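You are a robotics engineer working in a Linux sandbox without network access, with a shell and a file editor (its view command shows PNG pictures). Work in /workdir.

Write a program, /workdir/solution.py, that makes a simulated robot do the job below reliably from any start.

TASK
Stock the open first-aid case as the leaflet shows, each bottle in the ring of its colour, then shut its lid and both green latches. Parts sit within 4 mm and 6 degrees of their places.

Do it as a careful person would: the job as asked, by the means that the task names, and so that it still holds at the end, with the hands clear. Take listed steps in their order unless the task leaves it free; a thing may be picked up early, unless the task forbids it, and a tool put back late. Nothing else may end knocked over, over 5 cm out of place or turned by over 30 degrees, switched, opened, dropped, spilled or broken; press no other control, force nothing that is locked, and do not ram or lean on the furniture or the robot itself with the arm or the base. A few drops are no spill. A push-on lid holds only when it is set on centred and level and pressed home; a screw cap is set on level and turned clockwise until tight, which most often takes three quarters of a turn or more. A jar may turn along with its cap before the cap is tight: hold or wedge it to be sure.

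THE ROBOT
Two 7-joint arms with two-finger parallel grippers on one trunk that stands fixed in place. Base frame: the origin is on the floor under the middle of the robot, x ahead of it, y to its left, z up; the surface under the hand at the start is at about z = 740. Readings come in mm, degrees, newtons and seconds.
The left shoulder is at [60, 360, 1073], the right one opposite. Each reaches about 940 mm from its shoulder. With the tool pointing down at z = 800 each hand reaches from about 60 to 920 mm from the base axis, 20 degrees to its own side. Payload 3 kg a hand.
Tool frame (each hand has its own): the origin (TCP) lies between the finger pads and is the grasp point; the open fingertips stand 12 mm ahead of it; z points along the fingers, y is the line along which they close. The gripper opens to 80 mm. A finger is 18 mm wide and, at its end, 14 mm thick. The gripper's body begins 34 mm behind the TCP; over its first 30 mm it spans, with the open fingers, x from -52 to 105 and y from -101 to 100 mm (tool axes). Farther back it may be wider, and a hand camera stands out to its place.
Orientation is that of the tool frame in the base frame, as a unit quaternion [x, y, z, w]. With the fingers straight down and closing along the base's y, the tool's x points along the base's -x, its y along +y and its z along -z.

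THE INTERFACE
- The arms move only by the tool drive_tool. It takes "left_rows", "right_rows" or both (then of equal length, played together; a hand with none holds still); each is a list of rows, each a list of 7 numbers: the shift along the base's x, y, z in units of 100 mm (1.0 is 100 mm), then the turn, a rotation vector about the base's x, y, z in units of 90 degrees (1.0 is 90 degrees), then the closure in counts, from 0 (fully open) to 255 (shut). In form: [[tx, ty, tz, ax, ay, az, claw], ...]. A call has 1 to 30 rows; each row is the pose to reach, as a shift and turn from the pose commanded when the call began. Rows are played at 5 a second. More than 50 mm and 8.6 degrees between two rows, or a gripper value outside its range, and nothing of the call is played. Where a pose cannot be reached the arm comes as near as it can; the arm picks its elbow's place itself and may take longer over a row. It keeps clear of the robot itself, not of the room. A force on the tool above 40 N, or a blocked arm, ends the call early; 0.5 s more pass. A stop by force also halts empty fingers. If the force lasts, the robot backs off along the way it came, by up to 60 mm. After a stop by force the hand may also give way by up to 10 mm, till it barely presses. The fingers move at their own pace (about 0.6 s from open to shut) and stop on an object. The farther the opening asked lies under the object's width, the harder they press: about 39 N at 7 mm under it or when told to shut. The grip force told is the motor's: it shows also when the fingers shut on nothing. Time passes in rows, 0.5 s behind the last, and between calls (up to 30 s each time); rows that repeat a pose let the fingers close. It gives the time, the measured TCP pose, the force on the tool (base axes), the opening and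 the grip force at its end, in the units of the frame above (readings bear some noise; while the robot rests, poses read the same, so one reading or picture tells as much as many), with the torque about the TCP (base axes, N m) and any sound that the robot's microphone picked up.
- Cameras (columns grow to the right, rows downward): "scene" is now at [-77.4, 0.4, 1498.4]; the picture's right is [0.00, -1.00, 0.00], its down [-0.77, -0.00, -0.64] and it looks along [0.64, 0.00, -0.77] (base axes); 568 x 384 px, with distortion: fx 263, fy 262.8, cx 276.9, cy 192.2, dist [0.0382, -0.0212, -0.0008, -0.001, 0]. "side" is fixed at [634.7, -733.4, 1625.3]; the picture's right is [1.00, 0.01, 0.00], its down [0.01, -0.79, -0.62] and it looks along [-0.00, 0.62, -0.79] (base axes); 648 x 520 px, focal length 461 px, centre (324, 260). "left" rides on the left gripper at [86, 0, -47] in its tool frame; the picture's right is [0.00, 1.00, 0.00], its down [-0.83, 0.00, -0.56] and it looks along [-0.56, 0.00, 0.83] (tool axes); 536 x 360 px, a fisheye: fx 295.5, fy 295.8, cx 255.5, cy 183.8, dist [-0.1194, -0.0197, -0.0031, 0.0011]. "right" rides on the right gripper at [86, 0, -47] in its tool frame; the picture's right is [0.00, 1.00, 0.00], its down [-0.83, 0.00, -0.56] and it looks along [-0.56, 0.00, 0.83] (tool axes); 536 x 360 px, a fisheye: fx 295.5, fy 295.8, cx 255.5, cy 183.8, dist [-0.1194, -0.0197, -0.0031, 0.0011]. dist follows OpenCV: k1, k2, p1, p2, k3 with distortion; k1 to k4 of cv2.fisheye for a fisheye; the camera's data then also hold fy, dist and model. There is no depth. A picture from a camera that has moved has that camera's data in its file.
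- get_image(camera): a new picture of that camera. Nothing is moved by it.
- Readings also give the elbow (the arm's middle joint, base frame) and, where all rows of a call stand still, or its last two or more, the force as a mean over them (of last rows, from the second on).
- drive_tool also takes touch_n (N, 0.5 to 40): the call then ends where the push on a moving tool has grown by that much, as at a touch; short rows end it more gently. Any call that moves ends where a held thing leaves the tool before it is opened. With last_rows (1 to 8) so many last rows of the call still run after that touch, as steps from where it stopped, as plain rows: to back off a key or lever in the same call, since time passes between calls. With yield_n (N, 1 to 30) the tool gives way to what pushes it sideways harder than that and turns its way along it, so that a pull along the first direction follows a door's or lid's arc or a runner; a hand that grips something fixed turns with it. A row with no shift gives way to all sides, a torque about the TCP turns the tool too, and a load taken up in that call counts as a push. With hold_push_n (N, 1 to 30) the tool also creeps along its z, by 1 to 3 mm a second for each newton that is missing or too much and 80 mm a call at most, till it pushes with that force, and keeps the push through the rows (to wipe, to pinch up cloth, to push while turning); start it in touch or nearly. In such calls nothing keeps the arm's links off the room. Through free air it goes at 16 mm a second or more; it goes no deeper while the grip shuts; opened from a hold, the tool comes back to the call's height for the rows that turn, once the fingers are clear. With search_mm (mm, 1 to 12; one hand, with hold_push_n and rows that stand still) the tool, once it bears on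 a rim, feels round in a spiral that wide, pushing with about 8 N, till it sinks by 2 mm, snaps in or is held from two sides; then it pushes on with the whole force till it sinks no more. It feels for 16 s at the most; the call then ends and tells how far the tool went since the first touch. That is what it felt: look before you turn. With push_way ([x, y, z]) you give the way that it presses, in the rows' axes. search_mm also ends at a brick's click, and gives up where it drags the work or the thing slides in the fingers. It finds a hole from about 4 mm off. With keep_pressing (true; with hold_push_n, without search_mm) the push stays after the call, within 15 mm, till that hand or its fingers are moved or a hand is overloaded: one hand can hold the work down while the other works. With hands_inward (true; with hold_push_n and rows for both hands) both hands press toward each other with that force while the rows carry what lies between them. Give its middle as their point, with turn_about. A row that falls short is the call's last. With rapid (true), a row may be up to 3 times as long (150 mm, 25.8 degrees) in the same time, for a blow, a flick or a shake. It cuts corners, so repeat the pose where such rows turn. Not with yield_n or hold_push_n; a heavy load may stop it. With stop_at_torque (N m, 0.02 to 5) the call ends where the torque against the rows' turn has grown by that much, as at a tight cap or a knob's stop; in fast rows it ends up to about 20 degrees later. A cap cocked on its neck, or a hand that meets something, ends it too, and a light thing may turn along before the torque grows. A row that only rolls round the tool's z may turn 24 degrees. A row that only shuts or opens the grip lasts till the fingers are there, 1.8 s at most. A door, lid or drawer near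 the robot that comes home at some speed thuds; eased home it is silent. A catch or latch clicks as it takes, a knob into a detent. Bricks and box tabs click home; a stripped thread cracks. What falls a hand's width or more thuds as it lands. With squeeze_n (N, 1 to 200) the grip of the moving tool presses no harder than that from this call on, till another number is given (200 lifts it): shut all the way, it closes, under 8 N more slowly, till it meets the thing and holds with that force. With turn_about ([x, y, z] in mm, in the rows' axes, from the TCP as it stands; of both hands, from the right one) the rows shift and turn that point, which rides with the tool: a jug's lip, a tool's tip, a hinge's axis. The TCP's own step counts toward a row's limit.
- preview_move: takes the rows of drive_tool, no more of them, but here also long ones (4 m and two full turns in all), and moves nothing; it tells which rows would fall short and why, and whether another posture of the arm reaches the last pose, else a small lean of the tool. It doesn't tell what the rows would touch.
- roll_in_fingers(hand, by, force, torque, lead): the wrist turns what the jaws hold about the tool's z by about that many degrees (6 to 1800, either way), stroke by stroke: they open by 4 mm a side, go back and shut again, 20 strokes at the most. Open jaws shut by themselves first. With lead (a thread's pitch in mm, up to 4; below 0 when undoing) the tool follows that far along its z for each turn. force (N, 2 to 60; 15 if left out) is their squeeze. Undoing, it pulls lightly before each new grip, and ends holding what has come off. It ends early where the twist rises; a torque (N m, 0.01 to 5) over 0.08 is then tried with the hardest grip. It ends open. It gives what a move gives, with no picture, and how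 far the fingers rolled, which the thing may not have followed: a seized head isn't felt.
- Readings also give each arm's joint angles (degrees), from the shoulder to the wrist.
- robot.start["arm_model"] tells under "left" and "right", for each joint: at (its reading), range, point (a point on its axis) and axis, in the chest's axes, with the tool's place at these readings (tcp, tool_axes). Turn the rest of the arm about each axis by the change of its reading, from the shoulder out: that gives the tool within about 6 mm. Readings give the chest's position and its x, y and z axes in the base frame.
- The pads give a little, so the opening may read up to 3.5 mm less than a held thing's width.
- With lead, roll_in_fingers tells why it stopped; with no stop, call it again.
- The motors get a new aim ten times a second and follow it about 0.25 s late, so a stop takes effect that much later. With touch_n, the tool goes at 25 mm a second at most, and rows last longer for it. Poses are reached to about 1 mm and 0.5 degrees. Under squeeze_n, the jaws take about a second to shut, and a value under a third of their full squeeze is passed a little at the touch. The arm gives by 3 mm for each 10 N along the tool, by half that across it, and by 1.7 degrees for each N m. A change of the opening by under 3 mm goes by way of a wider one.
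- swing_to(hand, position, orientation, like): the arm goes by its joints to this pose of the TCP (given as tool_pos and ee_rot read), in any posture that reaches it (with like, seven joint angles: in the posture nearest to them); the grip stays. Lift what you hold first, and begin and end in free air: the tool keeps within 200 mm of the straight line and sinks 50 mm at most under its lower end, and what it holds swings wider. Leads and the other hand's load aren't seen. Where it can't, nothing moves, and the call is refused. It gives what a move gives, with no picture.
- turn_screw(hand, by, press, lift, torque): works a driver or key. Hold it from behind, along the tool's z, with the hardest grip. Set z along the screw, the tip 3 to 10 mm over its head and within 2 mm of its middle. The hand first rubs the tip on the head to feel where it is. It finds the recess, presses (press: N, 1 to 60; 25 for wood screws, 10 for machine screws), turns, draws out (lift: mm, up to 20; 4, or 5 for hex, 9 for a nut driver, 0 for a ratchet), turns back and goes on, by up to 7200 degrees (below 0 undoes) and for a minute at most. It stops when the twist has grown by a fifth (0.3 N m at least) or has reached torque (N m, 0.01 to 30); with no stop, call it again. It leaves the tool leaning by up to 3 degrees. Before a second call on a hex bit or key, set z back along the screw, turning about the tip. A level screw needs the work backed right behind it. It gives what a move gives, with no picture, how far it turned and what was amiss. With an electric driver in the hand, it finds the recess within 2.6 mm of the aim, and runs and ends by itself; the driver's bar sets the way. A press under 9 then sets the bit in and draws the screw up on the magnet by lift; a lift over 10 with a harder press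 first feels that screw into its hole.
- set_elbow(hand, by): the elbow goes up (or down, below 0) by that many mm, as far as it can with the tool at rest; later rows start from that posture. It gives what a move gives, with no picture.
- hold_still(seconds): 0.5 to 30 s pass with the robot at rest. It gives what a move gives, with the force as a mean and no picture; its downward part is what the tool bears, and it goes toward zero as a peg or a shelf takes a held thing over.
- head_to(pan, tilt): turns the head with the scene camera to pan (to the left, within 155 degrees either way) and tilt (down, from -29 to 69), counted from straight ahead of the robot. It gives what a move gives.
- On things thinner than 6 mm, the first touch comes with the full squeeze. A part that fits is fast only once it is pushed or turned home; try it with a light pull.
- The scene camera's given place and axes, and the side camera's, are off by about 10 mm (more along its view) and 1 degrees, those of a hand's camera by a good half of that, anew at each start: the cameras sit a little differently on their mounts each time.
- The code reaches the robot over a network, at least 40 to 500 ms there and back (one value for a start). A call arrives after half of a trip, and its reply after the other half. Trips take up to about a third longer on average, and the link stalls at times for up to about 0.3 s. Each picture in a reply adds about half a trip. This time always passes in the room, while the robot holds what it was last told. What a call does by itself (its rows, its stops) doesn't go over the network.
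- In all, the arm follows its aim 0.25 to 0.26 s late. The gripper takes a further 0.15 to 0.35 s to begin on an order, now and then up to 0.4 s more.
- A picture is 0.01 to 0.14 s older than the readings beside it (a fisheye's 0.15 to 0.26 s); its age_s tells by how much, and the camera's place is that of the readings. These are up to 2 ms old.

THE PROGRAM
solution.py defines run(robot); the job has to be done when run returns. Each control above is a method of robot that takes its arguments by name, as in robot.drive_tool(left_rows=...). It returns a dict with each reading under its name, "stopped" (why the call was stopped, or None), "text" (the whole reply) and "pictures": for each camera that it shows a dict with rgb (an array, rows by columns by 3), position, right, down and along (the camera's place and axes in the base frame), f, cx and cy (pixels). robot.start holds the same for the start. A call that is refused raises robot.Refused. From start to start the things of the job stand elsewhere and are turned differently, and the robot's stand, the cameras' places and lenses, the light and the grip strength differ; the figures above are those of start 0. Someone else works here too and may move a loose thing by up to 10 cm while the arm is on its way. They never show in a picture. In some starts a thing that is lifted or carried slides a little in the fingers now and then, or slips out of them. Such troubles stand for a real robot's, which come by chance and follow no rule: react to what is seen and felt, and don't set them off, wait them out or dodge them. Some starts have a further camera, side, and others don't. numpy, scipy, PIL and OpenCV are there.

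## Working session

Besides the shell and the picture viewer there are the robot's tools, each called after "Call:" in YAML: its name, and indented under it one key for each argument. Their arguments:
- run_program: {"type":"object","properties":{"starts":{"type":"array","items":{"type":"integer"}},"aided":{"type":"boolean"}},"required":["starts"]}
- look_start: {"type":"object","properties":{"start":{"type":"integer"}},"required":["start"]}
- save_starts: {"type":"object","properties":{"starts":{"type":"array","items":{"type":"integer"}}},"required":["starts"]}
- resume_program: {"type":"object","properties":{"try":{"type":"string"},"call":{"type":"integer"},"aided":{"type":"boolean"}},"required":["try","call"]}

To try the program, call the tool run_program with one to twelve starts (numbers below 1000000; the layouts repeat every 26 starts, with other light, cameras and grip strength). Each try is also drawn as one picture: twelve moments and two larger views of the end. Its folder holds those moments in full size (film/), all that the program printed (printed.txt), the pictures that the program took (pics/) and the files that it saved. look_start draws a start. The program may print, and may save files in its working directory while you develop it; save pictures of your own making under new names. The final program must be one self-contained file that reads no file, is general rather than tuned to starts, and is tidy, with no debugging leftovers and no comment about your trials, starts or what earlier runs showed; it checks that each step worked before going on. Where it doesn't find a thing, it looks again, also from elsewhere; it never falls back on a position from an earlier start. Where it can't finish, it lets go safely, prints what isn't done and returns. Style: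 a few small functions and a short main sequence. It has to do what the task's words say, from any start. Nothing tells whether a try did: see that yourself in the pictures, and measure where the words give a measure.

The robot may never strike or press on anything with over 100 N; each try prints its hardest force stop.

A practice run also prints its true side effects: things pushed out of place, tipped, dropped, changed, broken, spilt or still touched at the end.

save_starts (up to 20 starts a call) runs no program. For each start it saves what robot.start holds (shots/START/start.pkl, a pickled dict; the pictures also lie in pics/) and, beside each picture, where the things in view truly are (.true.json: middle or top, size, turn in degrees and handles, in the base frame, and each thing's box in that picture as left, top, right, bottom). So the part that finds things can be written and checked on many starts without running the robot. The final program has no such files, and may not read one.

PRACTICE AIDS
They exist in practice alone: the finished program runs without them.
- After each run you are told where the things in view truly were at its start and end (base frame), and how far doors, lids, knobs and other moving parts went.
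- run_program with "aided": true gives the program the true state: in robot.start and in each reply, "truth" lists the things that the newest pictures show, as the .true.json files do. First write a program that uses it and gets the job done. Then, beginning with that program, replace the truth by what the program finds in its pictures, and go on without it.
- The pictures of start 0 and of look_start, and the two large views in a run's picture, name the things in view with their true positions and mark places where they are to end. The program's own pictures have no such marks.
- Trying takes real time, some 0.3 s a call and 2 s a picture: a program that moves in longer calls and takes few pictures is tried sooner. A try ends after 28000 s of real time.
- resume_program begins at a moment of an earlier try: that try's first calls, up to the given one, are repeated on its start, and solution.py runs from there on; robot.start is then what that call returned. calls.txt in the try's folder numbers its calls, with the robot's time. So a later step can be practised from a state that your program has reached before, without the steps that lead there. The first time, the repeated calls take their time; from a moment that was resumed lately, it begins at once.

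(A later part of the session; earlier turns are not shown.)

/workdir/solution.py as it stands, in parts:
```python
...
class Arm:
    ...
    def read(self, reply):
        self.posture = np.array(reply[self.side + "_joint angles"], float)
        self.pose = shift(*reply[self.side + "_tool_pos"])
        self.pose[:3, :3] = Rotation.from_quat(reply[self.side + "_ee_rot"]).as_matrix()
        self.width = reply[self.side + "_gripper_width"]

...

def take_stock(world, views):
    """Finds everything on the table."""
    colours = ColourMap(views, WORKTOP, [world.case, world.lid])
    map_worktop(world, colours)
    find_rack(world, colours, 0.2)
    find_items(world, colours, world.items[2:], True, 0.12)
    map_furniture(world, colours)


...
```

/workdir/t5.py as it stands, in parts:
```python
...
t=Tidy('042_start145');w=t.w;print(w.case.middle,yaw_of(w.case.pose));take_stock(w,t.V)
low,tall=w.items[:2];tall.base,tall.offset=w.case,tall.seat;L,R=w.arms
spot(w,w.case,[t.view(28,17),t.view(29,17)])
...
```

```bash
cd /workdir && sed -n 1850,2312p solution.py
```

```text
# ---------------------------------------------------------------- handling one item

IN_HAND = np.array([4, 0.3, 4, 0.4, 4, 0.4])
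MEETING_GAP = 150
PACKS = CARTON, WIPES
SLIDES = list(product((0, 6, 12, 18, -6, -12, -18), (0, 8, -8, 16, -16)))


def flat_freedom(part):
    upright = part.round and abs(part.pose[2, 2]) > 0.5
    return FLAT * [1, 1, 1, 1, 1, 0.001 if upright else 1]


def fit_level(world, part, views, tries=ANEW, sure=0.0):
    """The score and the pose of a part that rests about where it was. It is sought from all round there too if it
    scores less than is sure, or if it is a pack in the case, whose print is easily taken for its edges."""
    def fit(aside, weight):
        guess, others = world.stand_in(part)
        guess.pose = shift(*aside) @ part.pose
        share = track(guess, views, others, flat_freedom(part), tries=tries)
        return share * agreement(guess, views, others) ** 0.5 * weight, guess.pose

    fits, packed = [fit((0, 0), 1)], part.shape in PACKS and part.base is world.case
    if packed or fits[0][0] < sure:
        reach, weight = (7, 0.95) if packed else (10, 0.7)
        fits += [fit(aside, weight) for aside in product((-reach, 0, reach), repeat=2) if any(aside)]
    return max(fits, key=lambda fit: fit[0])


def spot(world, part, views, tries=ANEW, enough=0.2):
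    """Measures anew a part that rests on something. Tells whether it is still about where it was."""
    if not views:
        return False
    score, pose = fit_level(world, part, views, tries, 0 if tries is STILL else 0.33 if part is world.case else 0.45)
    if score >= enough:
        part.pose = pose
    return score >= enough


def in_sight(world, part, view):
    """Whether a picture should show a good deal of a part."""
    return len(view.edges(part, world.solids(part) + [world.lid])[0]) > min(0.6 * len(part.shape.rims), 60)


def watch_table(world, view, *but):
    """Marks as lost the items on the table that a picture should show and doesn't."""
    for item in world.items:
        if not item.lost and item.base is None and item not in but and norm(view.eye - item.middle) < 350:
            if in_sight(world, item, view):
                item.lost = agreement(item, [view], world.solids(item) + [world.lid]) < 0.05


def watch_hosts(world, item, views, tries=ANEW):
    """Measures anew what an item is to go into."""
    for host in dict.fromkeys([world.case, item.host]):
        if any(in_sight(world, host, view) for view in views):
            if not spot(world, host, views, tries if host is world.case else STILL) and tries is not STILL:
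                world.case.lost = True
                raise Trouble(f"the {host.name} is not where it was")


def fit_load(world, arm, views, far=False):
    """The share of the held item's edges that the pictures show, and its pose: sought near where it was,
    or as far as it may have slid and turned in the fingers. The fewer edges show, the more a new pose has to gain."""
    item, others, axes = arm.held, world.solids(arm.held), arm.pose[:3, :3]
    starts, fits = [item.pose], []
    if far:
        hunt = Hunt(views, item.shape, others)
        starts += hunt.guesses(item.centred, (20, 0, 20, 0, 25, 0), axes, 3)
        starts += [arm.pose @ shift(*axes[2] * [-sunk, 0, -sunk]) @ turn(y=turned) @ item.offset for sunk, turned in SLIDES]
    for start in starts:
        guess = copy(item)
        guess.pose = start
        share, gap = track(guess, views, others, IN_HAND, axes), item.gap_to(guess.pose)
        count = sum(len(view.edges(guess, others)[0]) for view in views)
        doubt = min(gap / 5, 1) * 1.4 / np.sqrt(count + 1) + min(gap / 400, 0.08)
        fits.append((share - doubt + (hunt.gain(guess.pose) if far else 0), share - min(gap / 80, 0.08), guess.pose))
    _, share, pose = max(fits, key=lambda fit: fit[0])
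    return share, pose


def holds(arm, width):
    return abs(arm.width + 1 - width) < min(4, width * 0.6)


def come_to(world, arm, part, grip, approach):
    """Brings the tool to a grip on a part, looking at the part on the way in unless it is hidden."""
    travel(world.space(arm), approach.postures[0])
    planned = part.centred
    for step in approach.shifts:
        arm.move(shift(*step) @ part.pose @ grip, pace=5, rest=1, touch_n=5)
        view = arm.look()
        part.lost = not spot(world, part, [view]) and len(view.edges(part, world.solids(part))[0]) > 40
        watch_table(world, view, part)
        if part.lost or norm(step_to(planned, part.centred)) > 7:
            raise Trouble(f"the {part.name} is not where it was")
    part.lost = bool(arm.drive(part.pose @ grip, pace=3, rest=2, touch_n=4)) and norm(step_to(arm.pose, part.pose @ grip)) > 3
    if part.lost:
        raise Trouble(f"the fingers did not get to the {part.name}")


def take_hold(world, arm, item, grip):
    """Shuts the fingers on an item, and notes how it sits in them. Tells whether they have it."""
    arm.jaws(0)
    view, width = arm.look(), max(arm.width + 1, 3) if grip.askew else grip.width
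    if not holds(arm, width):
        arm.jaws(pick_opening(grip.width, grip.snug))
        return False
    seen = inv(arm.pose) @ item.pose
    meant = min((inv(twin @ grip.pose) for twin in item.twins), key=lambda pose: norm(step_to(pose, seen)))
    item.pose = arm.pose @ nudged(meant, step_to(meant, seen) * [1, 0, 1, 0, 1, 0])
    item.imprint, arm.held = view.imprint(item, world.solids(item)), item
    item.put_on(arm)
    item.width, item.askew, item.seated, item.doubted, item.tries, item.shoves = width, grip.askew, False, False, 0, 0
    return True


def pick_up(world, arm, item, grip, approach):
    arm.jaws(pick_opening(grip.width, grip.snug))
    with arm.trying(item.pose @ approach.twin @ grip.pose):
        come_to(world, arm, item, approach.twin @ grip.pose, approach)
        item.lost = not take_hold(world, arm, item, grip)
        if item.lost:
            raise Trouble(f"the fingers missed the {item.name}")
    first, *rest = [shift(*step) @ arm.aim for step in approach.shifts[::-1]]
    arm.move(first, pace=4)
    arm.move(*rest, pace=10)


def entry_height(space, item, goal):
    """How far above a pose an item that is lowered first comes close to anything."""
    near = space.near(moved(goal, item.shape.middle), norm(item.shape.size) / 2 + 70)
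    return next((height for height in range(90, 0, -2)
                 if item.shape.distance(moved(inv(shift(z=height) @ goal), near)).min() < 3.2), 0)


def side_poses(world, arm):
    """The poses from which the other arm's camera would see a held item from its side, best first."""
    item, helper = arm.held, arm.other
    screens = [Part("hand", hand_shape(item.width), arm.pose), world.case, *world.latches]
    rims = moved(item.pose, item.shape.rims[::4, :3])

    def worth(pose):
        eye, along = (pose @ helper.mount)[:3, [3, 2]].T
        clear = ~np.any([part.hides(eye, rims) for part in screens], axis=0) * (1 - world.lid.hides(eye, rims) / 2)
        broadside = abs(unit(eye - item.middle) @ arm.pose[:3, 1])
        return clear.mean() * broadside * (angle(along, item.middle - eye) < 22) * 300 / norm(eye - item.middle)

    toward = np.degrees(np.arctan2(*(item.middle - helper.chain.shoulder)[1::-1]))
    poses = [helper.looking(item.middle, toward + aside, dip, distance)
             for distance, dip, aside in product((280, 340, 400), (45, 32), range(-100, 101, 20))]
    rated = [(worth(helper.pose) * 1.5, helper.pose)] + [(worth(pose), pose) for pose in poses]
    return [pose for value, pose in sorted(rated, key=lambda pair: -pair[0]) if value > 0.06]


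def side_views(world, arm):
    """A picture of what an arm holds, taken by the other arm and lined up on the case; none if there is no way to."""
    helper, known = arm.other, world.case.pose
    try:
        go_to(world.space(helper), side_poses(world, arm))
    except Trouble:
        return []
    view = helper.look()
    if in_sight(world, world.case, view):
        world.case.lost = not spot(world, world.case, [view], enough=0.12)
        if world.case.lost:
            raise Trouble("the case is not where it was")
        if world.case.gap_to(known) < 4:
            view.tool = known @ inv(world.case.pose) @ view.tool
        if world.case.gap_to(known) < (4 if arm.held is world.tray else 12):
            world.case.pose = known
    return [view]


def watch_load(world, arm, tries=STILL):
    """Measures the held item's hosts, and how it sits in the fingers. The other arm looks too if the item
    seems to have slid, is too thin to tell, or hides the case."""
    item, views, hides = arm.held, [arm.look()], arm.held is world.tray
    if not holds(arm, item.width):
        raise Trouble(f"the {item.name} has slipped out")
    if not hides:
        watch_hosts(world, item, views, tries)
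    if item.width < 5:
        views = []
    else:
        share, pose = fit_load(world, arm, views)
        if share > 0.5 and item.gap_to(pose) < 1.5:
            item.pose = pose if len(item.imprint[0]) > 600 else item.pose
            if hides and tries is not STILL:
                side_views(world, arm)
            return
    sides = side_views(world, arm)
    share, pose = fit_load(world, arm, views + sides, far=True) if views + sides else (0, item.pose)
    if share > 0.3:
        item.pose, item.imprint = pose, None
        item.imprint = views and views[0].imprint(item, world.solids(item))


def show_load(world, arm):
    """Holds an item up in free air, and measures from several sides how it sits in the fingers."""
    item, helper = arm.held, arm.other
    item.doubted = False
    go_to(world.space(arm), [shift(x, -80 * arm.mirror, TABLE + height) @ downward(yaw)
                             for height, x, yaw in product((280, 360, 440), (450, 550), (0, 25, -25))])
    views = [arm.look()]
    with suppress(Trouble):
        for _ in range(2):
            go_to(world.space(helper), [pose for pose in side_poses(world, arm)
                                        if all(norm((pose - view.tool)[:3, 3]) > 140 for view in views)])
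            views.append(helper.look())
    item.imprint = None
    share, pose = fit_load(world, arm, views, far=True)
    if share > 0.3:
        item.pose = pose
    item.imprint = views[0].imprint(item, world.solids(item)) if item.width >= 5 else None


def way_off(arm, tare):
    """Presses the held item a little on what it has met, and gives a small level step away from that."""
    arm.drive(shift(z=-0.8) @ arm.aim, rest=1)
    force, torque = arm.weigh() - tare
    foot = UP * (arm.held.skin[:, 2].min() - arm.pose[2, 3]) / 1000
    away = force - np.cross(UP, torque - np.cross(foot, force)) / 0.08
    return np.r_[unit(away[:2]) * 0.7, 0, 0, 0, np.clip(torque[2] * 4, -0.2, 0.2)] * (norm(force) > 0.5)


def feel_down(arm, goal, entry):
    """Lowers the tool toward a goal, slowly round the height of entry. Where the held item meets
    something it is eased off that. Gives how far aside the goal was moved for it."""
    tare, aside = arm.weigh(), np.zeros(6)
    for _ in range(5):
        end, height = nudged(goal, aside), (arm.aim - goal)[2, 3]
        if not arm.drive(shift(z=np.clip(entry - 9, 0, max(height - 5, 0))) @ end, pace=0.6, touch_n=1.6):
            arm.drive(end, pace=2, rest=1, touch_n=3)
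        height = (arm.pose - goal)[2, 3]
        if height < 3.5 or not holds(arm, arm.held.width):
            break
        aside += way_off(arm, tare)
        arm.move(shift(z=height + 2) @ end, shift(z=height + 2) @ nudged(goal, aside), pace=1, rest=4)
    return aside


def insert(world, arm, berth):
    """Lowers the held item into its host, till the pictures show it where it can be let go, or else well inside."""
    item, planned, aside = arm.held, arm.held.offset, np.zeros(6)

    def over(height):
        return shift(z=height) @ nudged(item.host.pose @ berth @ inv(item.offset), aside)

    watch_load(world, arm, LIKELY_STILL)
    entry = entry_height(world.space(arm), item, item.host.pose @ berth)
    for slack in (0, 0, entry - 7, entry - 7):
        release = release_height(world.space(arm), item, item.width, item.host.pose @ berth @ inv(item.offset))
        if not release or norm(step_to(planned, item.offset)[3:]) > 5:
            raise Trouble(f"the grip on the {item.name} no longer suits")
        top, end = max(entry, release[0]), release[0] or -1
        arm.move(over(top + 4), pace=5, rest=2, touch_n=3)
        watch_load(world, arm)
        arm.move(over(top + 3), pace=1, rest=3, touch_n=3)
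        aside += feel_down(arm, over(end), entry - end)
        watch_load(world, arm)
        if (item.skin - moved(over(release[0]) @ item.offset, item.shape.skin))[:, 2].max() < max(slack - release[0], 5):
            return
        arm.move(shift(z=4) @ arm.aim, pace=2)
    raise Trouble(f"the {item.name} does not go in")


def let_go(world, arm, base, offset):
    """Opens the fingers as far as there is room, and lifts them clear. The item comes to rest at an offset in a base."""
    item, space = arm.held, world.space(arm)
    item.base, item.offset, arm.held = base, offset, None
    arm.jaws(item.width + next((more for more in (14, 8) if space.with_hand(item.width + more).hand_room(arm.pose) > 2.5), RELEASE))
    arm.move(shift(z=30) @ arm.aim, pace=4)


def inspect(world, item, views):
    """Measures an item that should rest in its host: level on its seat, or else higher or tilted.
    It is lost if it is not about there."""
    others, seat, fits = world.solids(item), item.pose, []
    level = fit_level(world, item, views)[1] if item.shape in PACKS else seat
    for item.pose, freedom, bonus in [(level, flat_freedom(item), 0.15), *[(shift(z=rise) @ seat, LOOSE, 0) for rise in range(0, 25, 6)]]:
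        fits.append((track(item, views, others, freedom) + bonus, item.pose))
        if fits[0][0] > 0.7:
            break
    share, item.pose = max(fits, key=lambda fit: fit[0])
    item.lost = share < 0.4 or agreement(item, views, others) < 0.1
    item.check_seat()


def put_in(world, arm, approach):
    """Takes the held item to its seat, and looks at how it sits there."""
    item = arm.held
    item.tries += 1
    travel(world.space(arm), approach.postures[0])
    with arm.trying(arm.chain.tool(approach.postures[-1])):
        insert(world, arm, approach.twin)
    let_go(world, arm, item.host, approach.twin)
    views = [arm.look()]
    arm.move(shift(z=45) @ arm.aim, pace=12)
    views.append(arm.look())
    watch_hosts(world, item, views)
    inspect(world, item, views)
    if item.seated:
        item.offset = approach.twin


def spare_spots(world, arm, item, lies, taken, for_other):
    """Free spots on the table well within an arm's reach, the roomiest and nearest first, each
    with those of some ways to lie for which it has room."""
    spots = table_grid([(260, -500), (820, 560)], cell=20).reshape(-1, 3)
    things = cKDTree(np.vstack([world.space(arm, item).points[::3], *taken])[:, :2])
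    rooms = things.query(spots[:, :2])[0] - np.median(item.shape.size) / 2
    reaches = norm((spots - arm.chain.shoulder)[:, :2], axis=1)
    costs = norm(spots - item.middle, axis=1) / 8 - np.minimum(rooms, 40 + item.shape.size.max() / 2) + np.maximum(reaches - 680, 0)
    costs += for_other * np.maximum(norm((spots - arm.other.chain.shoulder)[:, :2], axis=1) - 650, 0)
    fit = (rooms > 10) & (reaches > 300) & (reaches < 770) & world.on_table(spots, item.shape.size.max() / 2 + 40)
    for spot in spots[fit][np.argsort(costs[fit])]:
        roomy = [lie for lie in lies if things.query((moved(lie, item.shape.rims[::3, :3]) + spot)[:, :2])[0].min() > 10]
        if roomy:
            yield shift(*spot), roomy


def set_aside(world, arm, taken=(), for_other=False):
    """Sets the held item down on a free spot of the table, upright if the grip allows. The spot is off some points
    that are taken, and may have to suit the other arm too."""
    item, space, hanging = arm.held, world.space(arm), downward() @ arm.held.offset
    height = max(-moved(hanging, item.shape.skin)[:, 2].min(), 12.5)
    upright = stances(item, item.grip)
    lies = upright or [twin @ shift(z=height) @ hanging for twin in ROUND]
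    for frame, roomy in islice(spare_spots(world, arm, item, lies, taken, for_other), 25):
        approach = plan_place(space, item, item.grip, frame, roomy)
        if approach:
            travel(space, approach.postures[0])
            watch_load(world, arm)
            pose = frame @ approach.twin @ item.grip.pose
            if not arm.drive(shift(z=6) @ pose, pace=5, touch_n=4):
                arm.drive(shift(z=-2) @ pose, pace=1.5, touch_n=3)
            let_go(world, arm, None, frame @ approach.twin)
            item.lost = not upright
            return
    raise Trouble(f"there is no free spot for the {item.name}")


def plan_meeting(spaces, tools):
    """The cost for two arms to come straight ahead to two tool poses, and the postures that they start from."""
    cost, paths = 0, []
    for space, tool in zip(spaces, tools):
        back = tool @ shift(z=-MEETING_GAP)
        starts = best_postures(space, back) if min(space.hand_room(tool), space.hand_room(back)) >= AMPLE else []
        paths.append(space.arm.chain.follow(starts[0][1], tool) if starts else None)
        if paths[-1] is None or space.link_room(paths[-1]).min() < 10:
            return np.inf, None
        cost += space.arm.awkwardness(paths[-1]).max() + (tool[2, 3] - TABLE) / 200
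    room = min(space.beside(other[-1]).link_room(own[0])[0] for space, own, other in zip(spaces, paths, paths[::-1]))
    return cost if room > 12 else np.inf, [path[0] for path in paths]


def plan_handover(world, giver):
    """The grip that the other hand is to take on a held item, the item's pose for that, and the arms' postures before."""
    item, chance = giver.held, giver.chance
    spaces = world.space(giver), world.space(giver.other, item)
    grips = [grip._replace(cost=grip.cost + plan_place(spaces[1], item, grip, item.host.pose, item.berths, 30).cost)
             for grip in islice(second_grips(spaces[1], item, item.grip), 30)]
    meetings = []
    for grip in sorted(grips, key=lambda grip: grip.cost)[:4] * 600:
        place = chance.uniform((380, -150, TABLE + 180), (620, 150, TABLE + 450))
        pose = posed(Rotation.random(None, chance).as_matrix(), place)
        tools = pose @ item.grip.pose, pose @ grip.pose
        if all(tool[2, 2] < 0.15 and tool[1, 2] * space.arm.mirror > 0.2 for space, tool in zip(spaces, tools)):
            cost, postures = plan_meeting(spaces, tools)
            meetings += [(cost + grip.cost, grip, pose, postures)] if cost < HOPELESS else []
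    return min(meetings, key=lambda meeting: meeting[0])[1:] if meetings else None


def hand_over(world, giver, grip, pose, postures):
    """Passes the held item to the other hand."""
    item, taker, views = giver.held, giver.other, []
    taker.jaws(pick_opening(grip.width))
    travel(world.space(giver), postures[0])
    giver.move(pose @ item.grip.pose, pace=15)
    travel(world.space(taker), postures[1])
    for back in (MEETING_GAP, 60):
        taker.move(item.pose @ grip.pose @ shift(z=-back), pace=8, touch_n=5)
        views.append(taker.look())
    share, pose = fit_load(world, giver, views + [giver.look()], far=item.shape.size.min() > 5)
    item.pose, opening = pose if share > 0.3 else item.pose, pick_opening(item.width)
    leaver = taker
    if holds(giver, item.width) and not taker.drive(item.pose @ grip.pose @ shift(z=-30), item.pose @ grip.pose, pace=3, rest=2, touch_n=4):
        if take_hold(world, taker, item, grip):
            giver.held, leaver, item.doubted = None, giver, True
            giver.jaws(opening)
    leaver.move(leaver.aim @ shift(z=-MEETING_GAP), pace=8)
    if leaver is taker:
        raise Trouble(f"the {item.name} did not change hands")


def slide_case(world, goal, arm, approach):
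    """Pinches the case's front wall and slides it over the table."""
    arm.jaws(WALL_OPENING)
    with arm.trying(world.case.pose @ approach.twin):
        come_to(world, arm, world.case, approach.twin, approach)
    arm.jaws(0)
    world.case.put_on(arm)
    arm.drive(*[pose @ approach.twin for pose in slide_path(world.case.pose, goal)], pace=5, rest=2, touch_n=25)
    world.case.put_on(None)
    arm.jaws(WALL_OPENING)
    arm.move(shift(z=90) @ arm.aim, pace=8)
    world.case.lost = not spot(world, world.case, [arm.look()])


def lies_flat(item):
    """Whether an item rests with a broad face on the table or on the case's floor."""
    upright = abs(item.pose[2, :3]) > 0.99
    return not item.round and item.skin[:, 2].min() < TABLE + 7 and upright.any() and item.shape.size[~upright].min() > 25


def plan_drag(space, item, step):
    """The approach by which a fingertip can press on an item and follow it through a step, and the opening for that.
    It presses near the middle; for a turn, on what has the farthest to go."""
    skin, slopes, turning = item.skin, item.shape.normals @ item.pose[2, :3], abs(step[5]) > 3.5
    tops = skin[slopes > slopes.max() * (0.98 if item.round else 0.7)]
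    spots = [tops[near].mean(0) for near in cKDTree(tops).query_ball_point(tops[::len(tops) // 24 + 1], 24 if turning else 12)]
    motions = [nudged(item.centred, step * share) @ inv(item.centred) for share in spread(0, 1, 10 / (norm(step) + 1))]
    for points, opening, pitch in [([] if turning else [item.middle], 0, 0), (spots, 0, 0), (spots, 80, 0), (spots, 0, 20), (spots, 0, 40)]:
        hand, options = space.with_hand(opening), []
        for point, twin in product(points, ROUND):
            pose = shift(*point) @ twin @ downward(0, pitch) @ shift(0, opening * 0.58, -12)
            top = skin[norm((skin - point)[:, :2], axis=1) < 16, 2].max(initial=point[2])
            pose = shift(z=top + 3 - lowest(hand.fingers, pose)) @ pose
            if all(hand.hand_room(motion @ pose) > 3.5 for motion in motions) and hand.clears(moved(inv(pose), skin)):
                room = min(hand.hand_room(pose), hand.hand_room(motions[-1] @ pose))
                cost = -norm(moved(motions[-1], point) - point) if turning else norm(point - item.middle) / 15
                options.append((tightness(room) + cost, pose, inv(item.pose) @ pose))
        approach = best_approach(hand, hand, options, lambda _: [(0, [UP * 60]), (1, [UP * 25])], HOPELESS)
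        path = space.arm.chain.follow(approach.postures[-1], motions[-1] @ item.pose @ approach.twin) if approach else None
        if path is not None and hand.link_room(path).min() > 0:
            return approach, opening
    return None, 0


def drag(world, arm, item, step):
    """Presses a fingertip on an item and draws it along by a step. Tells whether there was a way to."""
    motion = nudged(item.centred, step) @ inv(item.centred)
    approach, opening = plan_drag(world.space(arm, item), item, step)
    if approach:
        park(world, arm.other)
        arm.jaws(opening)
        item.shoves += 1
        with arm.trying(item.pose @ approach.twin):
            come_to(world, arm, item, approach.twin, approach)
        arm.drive(shift(z=-8) @ arm.aim, pace=0.7, touch_n=3)
        arm.drive(motion @ shift(z=-2) @ arm.pose, pace=np.clip(norm(step) / 15, 1, 4), rest=2, touch_n=16)
        item.nudge(step)
        arm.move(shift(*approach.shifts[0]) @ arm.aim, pace=8)
        views = [arm.look()]
        item.lost = True
        watch_hosts(world, item, views)
        item.lost = not (lies_flat(item) and spot(world, item, views))
        item.check_seat()
    return bool(approach)


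# ---------------------------------------------------------------- stocking the case
```

```bash
cd /workdir && cat replay.py; cat mk.sh; cat z_dev.py | head -120; sed -i 's/^low,tall=w.items\[:2\];tall.base,tall.offset=w.case,tall.seat;/tall,low=w.items[:2];tall.base,tall.offset=w.case,tall.seat;/' t5.py; python - <<E
import re
s=open('solution.py').read()
i=s.index('def take_stock');print(s[i:i+1800])
E
```

```text
"offline world from a tidy run's pictures"
from rp import *
import json,dev
class Tidy:
    def __init__(s,run,like='041_start125'):
        s.r=Run(like);s.w=w=s.r.w;s.fs=sorted(glob.glob(f'/workdir/runs/{run}/pics/*.png'),key=lambda f:int(f.split('/')[-1].split('_')[0]))
        V=[s.view(i) for i in range(20) if not s.fs[i].split('/')[-1].startswith('000')]
        for a in w.arms:
            own=[v for v in V[:2] if v.arm is a];a.white=usual_colour(own,table_grid([(300,-500),(900,500)],cell=15),[])*WHITE_OVER_WOOD;find_pads(own)
        find_case(w,V[:2])
        for a in w.arms:
            own=[v for v in V if v.arm is a];a.white=usual_colour(own,moved(w.case.pose,table_grid([(-110,-55),(110,55)],4-TABLE,8)),[w.case,w.lid]);find_pads(own)
        refine(w.case,V,[],FLAT*1.5);print(len(V),calibrate(V,[w.case],(8,6,5,4,3,3,2,2,1.5,1.5)));find_lid(w,V);w.case.lost=False;s.V=V
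    def pic(s,i):
        f=s.fs[i];j=json.load(open(f[:-4]+'.json'));j['rgb']=cv2.imread(f)[...,::-1]
        return j,f.split('_')[-1][:-4],posed(np.transpose([j['right'],j['down'],j['along']]),j['position'])@inv(CAMERA)
    def view(s,i,width=80,other=None):
        j,side,T=s.pic(i);a=s.r.arms[side]
        return s.r.view(dict(pic=j,side=side,pose=T,width=width,other=other or (a.other.chain.tool(a.other.parked),80)))
cd /workdir; cat src/*.py z_dev.py > solution.py; python -c "import ast;ast.parse(open('solution.py').read())"; python -m pyflakes solution.py 2>/dev/null | head


import pickle,time,traceback
np.set_printoptions(suppress=True,precision=1,linewidth=200)
DEV=dict(rec=[],t=0,truth={},bad=0,lines=[],call=0)
class Counted:
    def __init__(s,r): s.r=r;s.start=r.start;s.Refused=r.Refused
    def __getattr__(s,n): DEV['call']+=1;return getattr(s.r,n)
def fmt(a):
    if isinstance(a,np.ndarray): return '['+' '.join(f'{x:.1f}' for x in a)+']'
    return f'{a:.2f}' if isinstance(a,(float,np.floating)) else str(a)
def log(tag,part,views,*a):
    if tag=='world': DEV['w']=part;return
    w=DEV['w'];e=''
    if DEV['truth'] and tag in('spot','insp','over','down','load','seek') and part.offset is not None:
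        ws=part.name.split();c=[t for t in DEV['truth'] if all(x in t['name'] for x in ws)]
        m=moved(part.pose,(0,2.5,40)) if part.name=='case' else part.middle
        if c and tag not in('over','down'): e=' err'+fmt(min((m-t['centre'] for t in c),key=norm))
    line=f"{DEV['t']:.0f}s #{len(DEV['rec'])} {tag} {part.name} "+' '.join(map(fmt,a))+e;DEV['lines'].append(line)
    parts=[w.case,w.rack,w.lid,*w.latches,*w.items]
    DEV['rec'].append(dict(line=line,tag=tag,idx=parts.index(part) if part in parts else None,views=[v.meta for v in views],poses=[None if p.offset is None else p.pose for p in parts] if w.case.offset is not None else None,
        lost=[p.lost for p in parts],bases=[parts.index(p.base) if p.base in parts else getattr(p.base,'side',None) for p in parts],arms=[(x.posture,x.pose,x.width,x.mount,x.white) for x in w.arms],truth=DEV['truth'],lid=(w.lid_angle,w.latch_angles),call=DEV['call'],aims=[(x.aim,x.claw) for x in w.arms]))
    if tag.isupper() and not DROP and line.split(' ',2)[2]!=DEV.get('last'): print(line[:110].replace('TROUBLE case','!'));DEV['last']=line.split(' ',2)[2]
    if tag in('TROUBLE','seek'):
        DEV['bad']+=1
        if DEV['bad']>MAXBAD: raise RuntimeError('dev stop')
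MAXBAD=60;MAXREAL=3000
_note=Arm.note
def note(self,reply):
    DEV['t']=reply['time_s']
    for l in reply['text'].splitlines():
        if l.startswith('heard'): DEV['lines'].append(f"{DEV['t']:.0f}s {l}")
    if reply['stopped']: DEV['lines'].append(f"{DEV['t']:.0f}s stopped: {reply['stopped']} w={reply[self.side+'_gripper_width']} at {reply[self.side+'_tool_pos']}")
    return _note(self,reply)
Arm.note=note
def look(self):
    self.note(self.robot.hold_still(seconds=0.5));r=self.robot.get_image(camera=self.side);DEV['truth']=r.get('truth') or {}
    p=r['pictures'][self.side];view=View(p,self);view.meta=dict(pic=p,side=self.side,pose=self.pose,width=self.width,other=(self.other.pose,self.other.width),t=DEV['t']);self.pose=view.tool
    DEV.setdefault('views',[]).append(view.meta);return view
Arm.look=look
DROP=0.0
def inject(arm,goal):
    it=arm.held
    if it is None or not DROP: DEV['carry']=None;return
    if 'rng' not in DEV:
        DEV['rng']=np.random.default_rng(int(abs(np.array(arm.robot.start['left_ft_force']+arm.robot.start['right_tool_pos'])@[1e4,1e5,1e6,10,100,1000]))+SEED);DEV['first']=DEV['rng'].choice(FIRSTS)
    rng=DEV['rng']
    if DEV.get('carry') is not it:
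        DEV['carry']=it;DEV['count']=rng.integers(3,9) if DEV['w'].items.index(it)>=DEV['first'] and rng.random()<DROP and it not in DEV.setdefault('dropped',[]) else -1
    if DEV['count']>0 and DEV['w'].in_case(it.middle) and it.skin[:,2].min()>TABLE+115:
        DEV['count']=0;_drive(arm,shift(*rng.normal(0,14,2).clip(-18,18))@arm.aim,pace=5,touch_n=5)
        DEV['dropped'].append(it);v=step_to(arm.aim,goal)[:3];v=unit(v)*min(norm(v)/6,12)
        if v[2]<0: v[2]=0
        log('drop',it,[],it.middle-UP*TABLE,moved(inv(DEV['w'].case.pose),it.middle))
        arm.claw=255*max(1-(arm.width+7)/80,0);_drive(arm,shift(*v*3)@arm.aim,pace=max(norm(v),1),rest=6);arm.claw=255.0;_drive(arm,rest=4)
        if not holds(arm,it.width): raise Trouble('dropped '+it.name)
_drive,_swing=Arm.drive,Arm.swing
def drive(self,*g,**k):
    if g and (self.held or not self.other.held): inject(self,g[-1])
    return _drive(self,*g,**k)
def swing(self,q,insist):
    if self.held: inject(self,self.chain.tool(q))
    return _swing(self,q,insist)
Arm.drive,Arm.swing=drive,swing
DROP=0.0;SEED=2;FIRSTS=[0,0,0,2,4,5,9,10]
_run=run
def run(robot):
    t0=time.time();c0=time.process_time()
    import signal
    def late(*a): raise TimeoutError('dev time')
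    try: signal.signal(signal.SIGALRM,late);signal.alarm(MAXREAL)
    except Exception as e: print('no alarm',e)
    try: _run(Counted(robot))
    except RuntimeError as e: print(e)
    except Exception: print("".join(l for l in traceback.format_exc().splitlines(True) if "^^" not in l)[-450:])
    w=DEV['w'];print('END',round(DEV['t']),'real',round(time.time()-t0),'cpu',round(time.process_time()-c0),'open:',[i.name for i in w.items if not i.seated][:3])
    open('log.txt','w').write('\n'.join(DEV['lines'])+'\n');pickle.dump(dict(rec=DEV['rec'],views=DEV.get('views'),furniture=w.furniture,worktop=w.worktop,start={k:v for k,v in DEV.get('start',robot.start).items() if k!='pictures'}),open('rec.pkl','wb'))
def take_stock(world, views):
    """Finds everything on the table."""
    colours = ColourMap(views, WORKTOP, [world.case, world.lid])
    map_worktop(world, colours)
    find_rack(world, colours, 0.2)
    find_items(world, colours, world.items[2:], True, 0.12)
    map_furniture(world, colours)


# ---------------------------------------------------------------- making way

WALL_GRIPS = pitched([(0, shift(-38, -81.85, 81) @ twin @ downward()) for twin in TWO_WAYS], 3)[:10]
WALL_OPENING = 12


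def slide_path(start, end):
    step = step_to(start, end)
    return [nudged(start, step * share) for share in spread(0, 1, 1 / (norm(step * [1, 1, 0, 0, 0, 4]) / 15 + 1))]


def case_stands(world, fixed):
    """The poses that the case can be slid to, nearest first, each with the loose items that are in the way.
    Those with none come first."""
    start, kit = world.case.pose, world.kit()
    own = cKDTree(moved(inv(start), np.vstack([world.case.skin, world.lid.skin])))
    loose = [item for item in world.solids(*kit, *fixed) if isinstance(item, Item)]
    groups = [np.vstack([world.furniture] + [part.skin[::5] for part in world.solids(*kit, *loose)])] + [item.skin[::5] for item in loose]
    points, firsts = np.vstack(groups), np.cumsum([0] + [len(group) for group in groups[:-1]])

    def gaps(pose):
        return np.minimum.reduceat(own.query(moved(inv(pose), points), distance_upper_bound=25)[0], firsts)

    least, crowded = np.minimum(gaps(start) - 1, 15), []
    steps = [np.array([x, y, 0, 0, 0, yaw]) for x, y, yaw in product(range(-320, 161, 40), range(-200, 201, 40), range(-60, 61, 20))]
    for step in sorted(steps, key=lambda step: norm(step * [1, 1, 0, 0, 0, 4]))[1:]:
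        pose = nudged(start, step)
        handy = all(420 < norm((pose[:3, 3] - arm.chain.should
```

```bash
cd /workdir && sed -n 2312,2704p solution.py
```

```text
# ---------------------------------------------------------------- stocking the case

def seek_case(world):
    """Finds the case again, with what is in it, from new sides each time."""
    case, aside = world.case, (0, 35, -35)[world.case.searches % 3]
    views = [view for arm in world.arms if not arm.held for view in looks_at(world, arm, [
        (case.middle, (yaw + aside) * arm.mirror, 68, 500) for yaw in (-40, 25, 90)])]
    case.searches += 1
    if views:
        last, colours, found = case.pose, ColourMap(views, case.middle[:2] + [[-330], [330]]), []
        for case.pose in [last, *colours.guesses(world.kit_shape(), np.eye(4), yaw_of(last) + np.arange(-48, 49, 4), world.on_table, 3)]:
            found.append((rating(case, views, world.solids(case), FLAT * 2), case.pose))
        score, pose = max(found, key=lambda guess: guess[0])
        case.pose, case.lost = (pose, False) if score > 0.2 else (last, True)


def sights_round(world, arm, point):
    """Four sights of a point from as many sides, where nothing of the case hides it; other ones each time."""
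    toward = np.degrees(np.arctan2(*(point - arm.chain.shoulder)[1::-1])) + arm.chance.uniform(-25, 25)
    sights = [(point, toward + yaw, dip, 330) for yaw, dip in zip(range(-110, 111, 10), cycle((55, 66, 78)))]
    eyes = [(arm.looking(*sight) @ arm.mount)[:3, 3] for sight in sights]
    sights = [sight for sight, eye in zip(sights, eyes)
              if not any(part.hides(eye, point[None] + UP * 20)[0] for part in (world.case, world.lid))] or sights
    return [sights[index] for index in np.unique(np.linspace(0, len(sights) - 1, 4).astype(int))]


def look_round(world, item, point):
    """Seeks an item, if it is lost, in pictures taken from all round a point."""
    centre = np.r_[point[:2], TABLE + 25]
    arm = world.arms_for(centre)[0]
    views = item.lost and looks_at(world, arm, sights_round(world, arm, centre))
    if views:
        if any(in_sight(world, world.case, view) for view in views) and not spot(world, world.case, views):
            seek_case(world)
        locate(world, item, views, centre)


def sweep(world, items):
    """Seeks lost items all over the table, from new sides each time; then closer where their colours show, and in the case."""
    views = [view for arm in world.arms for view in looks_at(world, arm, table_sights(arm, arm.chance.uniform(-45, 45)))]
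    colours = ColourMap(views, WORKTOP, [world.case, world.lid])
    if world.rack.offset is None:
        find_rack(world, colours, 0.25)
    find_items(world, colours, [item for item in items if item.lost], False, 0.12)
    for item in [item for item in items if item.lost]:
        for place in glimpses(world, item, views)[item.searches % 3:][:1] + [world.case.middle] * (item.offset is not None):
            look_round(world, item, place)


def seek(world, items):
    """Looks for lost items: first where they last were, then everywhere else."""
    for item in [item for item in items if item.offset is not None]:
        look_round(world, item, item.middle)
    if any(item.lost for item in items):
        sweep(world, items)
    for item in items:
        item.searches = (item.searches + 1) * item.lost


def fetch(world, items, choice):
    """Picks up the first of some items that there is a way to by a choice of grips. Tells whether there was one."""
    for bound, rank, item in product((18, 45) if choice in (direct_grips, proper_grips) else (HOPELESS,), (0, 1), items):
        arm = world.arms_for(item.middle)[rank]
        space = world.space(arm, item)
        plan = plan_fetch(space, item, *choice(space, item), choice is direct_grips, bound)
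        if plan:
            park(world, arm.other)
            pick_up(world, arm, item, *plan)
            return True
    return False


def make_way(world, suits, fixed=()):
    """Slides the case to a stand that suits, or sets aside a thing that keeps it from that."""
    plan = suits and plan_way(world, suits, fixed)
    if plan:
        in_the_way, goal, arm, approach = plan
        if not in_the_way:
            park(world, arm.other)
            slide_case(world, goal, arm, approach)
        elif fetch(world, in_the_way, proper_grips):
            own = moved(inv(world.case.pose), np.vstack([world.case.skin, world.lid.skin])[::20])
            set_aside(world, world.carrier(), [moved(pose, own) for pose in slide_path(world.case.pose, goal)])
    return bool(plan)


def near_seat(item):
    """Whether an item is a pack or a gauze bandage that only needs to be drawn onto its seat."""
    level = item.miss()[1] < 20 if item.shape is GAUZE else item.shape in PACKS and item.tilt < 4 and lies_flat(item)
    return level and item.base is item.host and item.miss()[0] < 25


def seating_steps(_, item):
    """The step that draws an item onto its seat, if it is near that."""
    return [min((step_to(item.pose, item.host.pose @ item.seat @ twin) for twin in item.twins), key=norm) * [1, 1, 0, 0, 0, 1]] * int(near_seat(item))


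def grips_after(space, item, step):
    """How many grips, up to twenty, there would be on an item after a step."""
    guess = copy(item)
    guess.nudge(step)
    return len(list(islice(rough_grips(space, guess, *MAKESHIFTS[0]), 20)))


def hemmed_in(world, item):
    """Whether an item lies flat with little room for the hand, and has not been drawn about much yet."""
    return lies_flat(item) and item.shoves < 3 and grips_after(world.space(world.arms[0], item), item, np.zeros(6)) < 20


def freeing_steps(world, item):
    """The steps that draw an item to where it is in reach and least hemmed in, best first. None for one that would topple."""
    def gaps(step):
        return item.shape.distance(moved(inv(nudged(item.centred, step)), near) + item.shape.middle)

    def cost(step):
        reach = min(norm((item.middle + step[:3] - arm.chain.shoulder)[:2]) for arm in world.arms)
        return norm(np.maximum(1 - gaps(step) / wanted, 0)) + norm(step * [1, 1, 0, 0, 0, 4]) / 60 + max(abs(reach - 520) - 150, 0) / 10

    def is_free(step):
        overlaps = [norm(np.maximum(1 - gaps(step * share), 0)) for share in spread(0, 1, 6 / norm(step))]
        return max(overlaps) < overlaps[0] + 1.5 and world.on_table(item.middle + step[:3], 50)

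    space, extent = world.space(world.arms[0], item), np.ptp(item.skin, axis=0)
    near = space.near(item.middle, 140 if item.base else 320)
    near = near[near[:, 2] > item.skin[:, 2].min() + np.clip(extent[2] / 6, 2, 5)]
    wanted = np.where(near[:, 2] > item.skin[:, 2].max() + 35, 110, 35)
    steps = [np.r_[turn(z=yaw_of(world.case.pose) + heading)[:3, 0] * far, 0, 0, spin]
             for heading, far, spin in product(range(0, 360, 30), (12, 25, 50, 90, 130), (0, 15, -15))]
    steps = islice(filter(is_free, sorted(steps, key=cost)), 0, 22, 3) if extent[2] < 1.3 * max(extent[:2]) else []
    return sorted(steps, key=lambda step: -grips_after(space, item, step))


def shove(world, items, choice):
    """Draws the first of some items that can be by one of a choice of steps. Tells whether there was one."""
    deadline = time.process_time() + 30
    return any(drag(world, arm, item, step) for item in items if item.shoves < 6 for step in choice(world, item)
               for arm in world.arms_for(item.middle) if time.process_time() < deadline)


def work_loose(world, items):
    """Pinches one of some items anyhow, or draws it into more room, as chance has it. Tells whether either could be done."""
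    ways = world.arms[0].chance.permutation([(fetch, askew_grips), (shove, freeing_steps)])
    return any(way(world, items, choice) for way, choice in ways)


def settle_for(items):
    """Takes for seated those of some items that are only just within the task's tolerance. Tells whether there are any."""
    for item in items:
        if (item.miss() < TOLERANCE).all():
            item.tolerance = TOLERANCE
            item.check_seat()
    return any(item.seated for item in items)


def review(world):
    """Looks into the case from above with both hands, and measures it and the items in sight anew."""
    views = [view for arm in world.arms for view in looks_at(world, arm, [
        (world.case.middle, yaw_of(world.case.pose) + 90 + 35 * arm.mirror, 78, 350)])]
    world.case.lost = not spot(world, world.case, views)
    if world.case.lost:
        raise Trouble("the case is not where it was")
    for item in world.items:
        if item.seated and any(in_sight(world, item, view) for view in views):
            guess = copy(item)
            score, guess.pose = fit_level(world, item, views)
            if score < 0.2 or guess.miss()[0] > (item.tolerance[0] + 0.2 if near_seat(item) else 6):
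                item.pose, item.seated, item.lost = guess.pose, False, score < 0.2 or not near_seat(item)


def deliver(world, arm, waiting):
    """Puts the held item in if its turn has come and the grip suits. Else it is set aside for a better grip,
    or changes hands if it cannot be stood up."""
    item = arm.held
    if item.doubted:
        park(world, arm.other)
        show_load(world, arm)
    park(world, arm.other)
    due = item in waiting and item.tries < 2 and not item.askew
    approach = due and plan_place(world.space(arm), item, item.grip, item.host.pose, item.berths)
    handover = not (approach or item.askew or stances(item, item.grip)) and plan_handover(world, arm)
    if approach:
        put_in(world, arm, approach)
    elif handover:
        hand_over(world, arm, *handover)
    else:
        set_aside(world, arm, for_other=item in waiting and not can_place(world, arm, item))


def get_at(world, items):
    """Does the simplest thing that brings one of some items nearer to its seat. Tells whether there was any."""
    return (shove(world, items, seating_steps) or fetch(world, items, direct_grips)
            or make_way(world, seat_test(world, items), items) or fetch(world, items, proper_grips)
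            or fetch(world, [item for item in items if item.tilt > 10], any_grips)
            or shove(world, (item for item in items if hemmed_in(world, item)), freeing_steps)
            or make_way(world, access_test(world, items) or top_test(world, items), items)
            or settle_for(items) or fetch(world, items, any_grips) or work_loose(world, items))


def advance(world, waiting):
    """Takes one step toward stocking some waiting items. What lies astray in the case comes first."""
    lost, found = [item for item in world.items if item.lost], [item for item in waiting if not item.lost]
    astray = [item for item in found if item.base]
    if world.carrier():
        deliver(world, world.carrier(), waiting)
    elif any(item.searches == 0 for item in lost):
        seek(world, lost)
    elif not (get_at(world, astray) or get_at(world, [item for item in found if item not in astray])):
        seek_case(world)
        for item in found:
            item.lost = True
        seek(world, lost + found)
        if not any(item.seated for item in waiting):
            raise Stuck(f"the {waiting[0].name} cannot be found or got at")


# ---------------------------------------------------------------- shutting the case

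LATCH_WIDTH, FOLDED = 45, -6
FINGERTIP_PATH = [(-17, 45), (-19, -5), (-17, -17), (-9, -23), (-2, -24), (-22, -15), (-25, 50)]


def leaning(best_lean, asides):
    """Costs and turns of the tool in the case's frame, with the fingers leaning toward the hinge; cheapest first."""
    return sorted([(abs(lean - best_lean) / 8 + abs(aside) / 8, turn(y=aside) @ downward(-90, -lean) @ twin)
                   for lean, aside, twin in product(range(0, 61, 5), asides, TWO_WAYS)], key=lambda option: option[0])


def look_at_case(world):
    """Measures the case, its lid and its latches anew from the front."""
    middle = np.mean([part.middle for part in (world.case, *world.latches)], axis=0)
    views = [view for arm in world.arms for view in looks_at(world, arm, [
        (middle, yaw_of(world.case.pose) + 90 + 40 * arm.mirror, 58, 380)])]
    world.case.lost = not spot(world, world.case, views, enough=0.1)
    if world.case.lost:
        raise Trouble("the case is not where it was")
    find_lid(world, views)


def pinch_pose(world, index, lid_angle, hand):
    """Where the tool holds a latch by its sides as the lid comes down. The latch turns outward meanwhile;
    below a lid angle of zero it folds back."""
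    latch_angle = np.interp(lid_angle, (FOLDED, 0, world.lid_angle * 0.75, world.lid_angle), (65, 100, 100, world.latch_angles[index]))
    latch = HINGE @ turn(x=-max(lid_angle, 0)) @ shift(80 * SIDES[index]) @ LATCH_PIVOT @ turn(x=-latch_angle)
    return world.case.pose @ shift(*moved(latch, (0, 0, -25))) @ hand @ shift(z=-3)


def plan_lid(world, arm):
    angles, spaces = np.linspace(world.lid_angle, FOLDED, 8), []
    for lid_angle in angles:
        with world.supposing(world.case.pose, max(lid_angle, 0)):
            spaces.append(world.space(arm, *world.latches).with_hand(pick_opening(LATCH_WIDTH)))
    return plan_stroke(spaces, [(cost, [pinch_pose(world, index, lid_angle, hand) for lid_angle in angles], (index, hand))
                                for cost, hand in leaning(15, [0]) for index in (0, 1)])


def lower_lid(world):
    """Takes the lid by a latch and eases it down."""
    arm, approach = min(((arm, plan_lid(world, arm)) for arm in world.arms), key=lambda plan: plan[1].cost)
    if not approach:
        raise Trouble("the lid cannot be got at")
    index, hand = approach.twin
    park(world, arm.other)
    arm.jaws(pick_opening(LATCH_WIDTH))
    travel(world.space(arm), approach.postures[0])
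    view = arm.look()
    spot(world, world.case, [view], LIKELY_STILL)
    pinch = pinch_pose(world, index, world.lid_angle, hand)
    with arm.trying(pinch):
        if agreement(world.latches[index], [view], []) < 0.1:
            raise Trouble("the latch is not where it was")
        arm.move(pinch, pace=5, rest=2, touch_n=4)
    poses = [pinch_pose(world, index, lid_angle, hand) for lid_angle in np.arange(FOLDED, world.lid_angle, 3)[::-1]]
    arm.jaws(0, squeeze=6)
    if abs(arm.width - LATCH_WIDTH) < 4 and not arm.drive(*poses[:-5], pace=6, touch_n=15):
        arm.drive(*poses[-5:], pace=1.5, touch_n=10)
    arm.jaws(pick_opening(LATCH_WIDTH))
    arm.move(shift(z=60) @ arm.aim, pace=8)
    find_lid(world, [arm.look()])


def fingertip_poses(world, index, hand):
    """The tool poses that take the fingertips' leading edge round a latch's pivot, and away again."""
    pivot = world.case.pose @ HINGE @ shift(80 * SIDES[index]) @ LATCH_PIVOT
    corners = moved(hand, list(product((-9, 9), (-14, 14), [12])))
    _, ahead, above = corners[corners[:, 1].argmax()]
    return [pivot @ shift(0, y - ahead, z - above) @ hand for y, z in FINGERTIP_PATH]


def plan_latch(world, arm, index):
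    space = world.space(arm, world.latches[index]).with_hand(0)
    return plan_stroke([space] * len(FINGERTIP_PATH), [(cost, fingertip_poses(world, index, hand), hand)
                                                        for cost, hand in leaning(28, (0, 15, -15, 30, -30, 42, -42))])


def can_shut(world):
    """Whether there is a way to lower the lid where the case stands, and then to shut each latch, even if the case creeps."""
    def can_latch(creep, bound):
        with world.supposing(shift(*creep) @ world.case.pose, 0):
            return all(any(plan_latch(world, arm, index).cost < bound for arm in world.arms) for index in (0, 1))

    return (can_latch((0, 0), 10) and any(plan_lid(world, arm) for arm in world.arms)
            and all(can_latch(creep, HOPELESS) for creep in product((8, -8), repeat=2)))


def shut_latch(world, index):
    """Folds a latch down with the fingertips till it snaps over its catch."""
    arm, approach = min(((arm, plan_latch(world, arm, index)) for arm in world.arms), key=lambda plan: plan[1].cost)
    if not approach:
        raise Trouble("a latch cannot be got at")
    park(world, arm.other)
    travel(world.space(arm), approach.postures[0])
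    arm.jaws(0)
    poses = fingertip_poses(world, index, approach.twin)
    arm.move(poses[0], pace=5, touch_n=5)
    arm.clicks = 0
    world.pressed[index] = not arm.drive(*poses[1:-2], pace=3, rest=2, touch_n=7) or arm.clicks > 0
    if arm.clicks:
        world.latch_angles[index] = 0
    arm.move(*poses[-2:], pace=8)


# ---------------------------------------------------------------- the job

def regroup(world):
    """After trouble: notes what has left the fingers, lifts the hands a little and looks round."""
    for arm in world.arms:
        if arm.held and not holds(arm, arm.held.width):
            arm.held.put_on(None)
            arm.held.lost, arm.held = True, None
        elif arm.held:
            arm.held.doubted = True
        if arm.pose[2, 3] < TABLE + 200:
            ways = lifts(world.space(arm), arm.posture)
            arm.drive(arm.chain.tool(ways[1][1][-1]) if ways[1:] else shift(z=25) @ arm.pose, pace=5, touch_n=10)
            watch_table(world, arm.look())


def undone(world):
    """What is still to do, in words."""
    return ([f"placing the {item.name}" for item in world.items if not item.seated]
            + ["shutting the lid"] * (world.lid_angle > 2)
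            + [f"shutting the {('left', 'right')[index]} latch" for index in world.open_latches()])


def take_step(world):
    """Does the next thing: stocking in the leaflet's order, then the lid, then the latches."""
    waiting = next(filter(None, ([item for item in step if not item.seated] for step in world.steps)), None)
    if world.case.lost:
        seek_case(world)
    elif waiting:
        advance(world, waiting)
        upcoming = next((item for item in world.items if not item.seated), None)
        if upcoming not in waiting and upcoming in (world.tray, None):
            review(world)
        if upcoming is None:
            look_at_case(world)
    else:
        if world.lid_angle <= 2:
            shut_latch(world, min(world.open_latches(), key=lambda index: world.pressed[index]))
        elif can_shut(world) or not make_way(world, lambda: can_shut(world)):
            lower_lid(world)
        look_at_case(world)


def work(world):
    """Takes step after step till all is done, or too many have brought nothing."""
    fewest, idle = np.inf, 0
    while undone(world) and idle < 40:
        fewest, idle = (len(undone(world)), 0) if len(undone(world)) < fewest else (fewest, idle + 1)
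        try:
            take_step(world)
        except Trouble as trouble:
            idle += 3 if isinstance(trouble, Stuck) else 1
            regroup(world)


def withdraw(world):
    """Sets down what is still held, and takes both hands away."""
    for arm in sorted(world.arms, key=lambda arm: bool(arm.held)):
        if arm.held:
            set_aside(world, arm)
        park(world, arm)


def run(robot):
    world = World(robot)
    try:
        take_stock(world, meet_the_case(world))
        work(world)
        withdraw(world)
    except Trouble as trouble:
        print("Stopped:", trouble)
    print("Not done: " + ", ".join(undone(world)) if undone(world) else "The case is stocked and latched.")
```

```bash
cd /workdir && cat dev.py | head -5; python t5.py 2>&1 | tail -40
```

```text
import os;os.environ["OMP_NUM_THREADS"]=os.environ["OPENBLAS_NUM_THREADS"]="1"
import sys,time,types
from util import *
np.set_printoptions(suppress=True,precision=2,linewidth=200)
for f in sorted(glob.glob('/workdir/src/*.py')): exec(compile(open(f).read(),f,'exec'))
33 tool in case [ 33.42  -1.12 191.17]
    spot case 0.7559211864759804 [ 0.06  0.21 -0.    0.   -0.    0.09]
    spot case 0.3064974090784354 [ 0.31  0.05  0.    0.    0.   -0.2 ]
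    load tall divider 0.6749643878735965 0.6963155500795739 [ 1.55 -0.13 -2.12  0.07  0.33  0.04]
   divider in case (by grip) [ 33.04   0.39 159.66] (by side) [ 33.14  -0.97 161.77]
35 tool in case [ 33.08  -0.4  144.35]
    spot case 0.649987046003931 [-0.09 -0.06  0.   -0.    0.   -0.01]
    spot case 0.33808864047017945 [ 0.98 -0.67  0.    0.   -0.    0.03]
    load tall divider 0.5820486354513975 0.5984699 [-0.66  0.02 -6.11  0.13 -0.74 -0.19]
   divider in case (by grip) [ 32.51   1.43 112.87] (by side) [ 32.43   1.54 118.98]
37 tool in case [33.83 -0.27 74.15]
    spot case 0.3951444413062808 [ 0.13  0.02 -0.    0.    0.    0.1 ]
    spot case 0.31189060751142866 [ 1.   -1.04  0.    0.    0.    0.16]
    load tall divider 0.38894614670694205 0.6334134 [ 54.73  -0.09 -37.39   0.09  28.45   0.09]
   divider in case (by grip) [33.21  2.17 42.71] (by side) [ 33.67 -37.55  74.54]
43 tool in case [ 33.46   0.19 189.63]
    spot case 0.4821505812547973 [-6.18  1.71 -0.   -0.    0.    2.46]
    spot case 0.3458855062661608 [ 0.7  -0.67  0.   -0.    0.   -0.02]
    load tall divider 0.683057203556152 0.7657404474003383 [ 0.23 -0.07 -4.4   0.05  0.52 -0.28]
   divider in case (by grip) [ 27.39  -0.79 158.1 ] (by side) [ 27.37  -0.93 162.49]
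45 tool in case [ 34.59   3.52 145.31]
    spot case 0.5077771607169296 [-0.03 -0.24  0.    0.    0.    0.  ]
    spot case 0.3562798835745347 [ 0.69 -0.79  0.   -0.    0.    0.26]
    load tall divider 0.6409745340957668 0.7659551318090457 [-0.76  0.46 -0.71 -0.54 -1.23  0.03]
   divider in case (by grip) [ 34.73   2.41 113.78] (by side) [ 34.87   2.38 114.48]
47 tool in case [34.58  3.93 79.43]
    spot case 0.36906952541073396 [-0.03  0.19  0.   -0.    0.    0.06]
    spot case 0.3589926792511804 [ 0.82 -1.93 -0.   -0.    0.   -0.32]
    load tall divider 0.30696126226559595 0.5087861 [-59.92  -0.04 -30.42   0.07 -29.52   0.02]
   divider in case (by grip) [34.42  3.7  47.89] (by side) [ 34.74 -40.22  72.63]
49 tool in case [ 34.25   3.68 146.47]
    spot case 0.6346793800229275 [ 0.52 -4.47  0.    0.    0.   -0.24]
    spot case 0.3051330164467823 [0.5  0.91 0.   0.   0.   0.01]
    load tall divider 0.628458988846396 0.7053036460038785 [-0.46  0.41  0.19 -0.48 -1.97  0.04]
   divider in case (by grip) [ 34.82  -1.39 114.93] (by side) [ 34.94  -0.68 114.74]
51 tool in case [34.48  0.05 71.05]
    spot case 0.4762743746477397 [ 0.11 -0.08  0.    0.    0.    0.05]
    spot case 0.30907288455215465 [ 0.5   1.55  0.    0.    0.   -0.16]
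    load tall divider 0.2922231747371309 0.48706895 [-54.24   0.01 -40.64  -0.02 -28.64   0.  ]
   divider in case (by grip) [34.31 -0.88 39.52] (by side) [ 35.14 -39.38  75.44]
```

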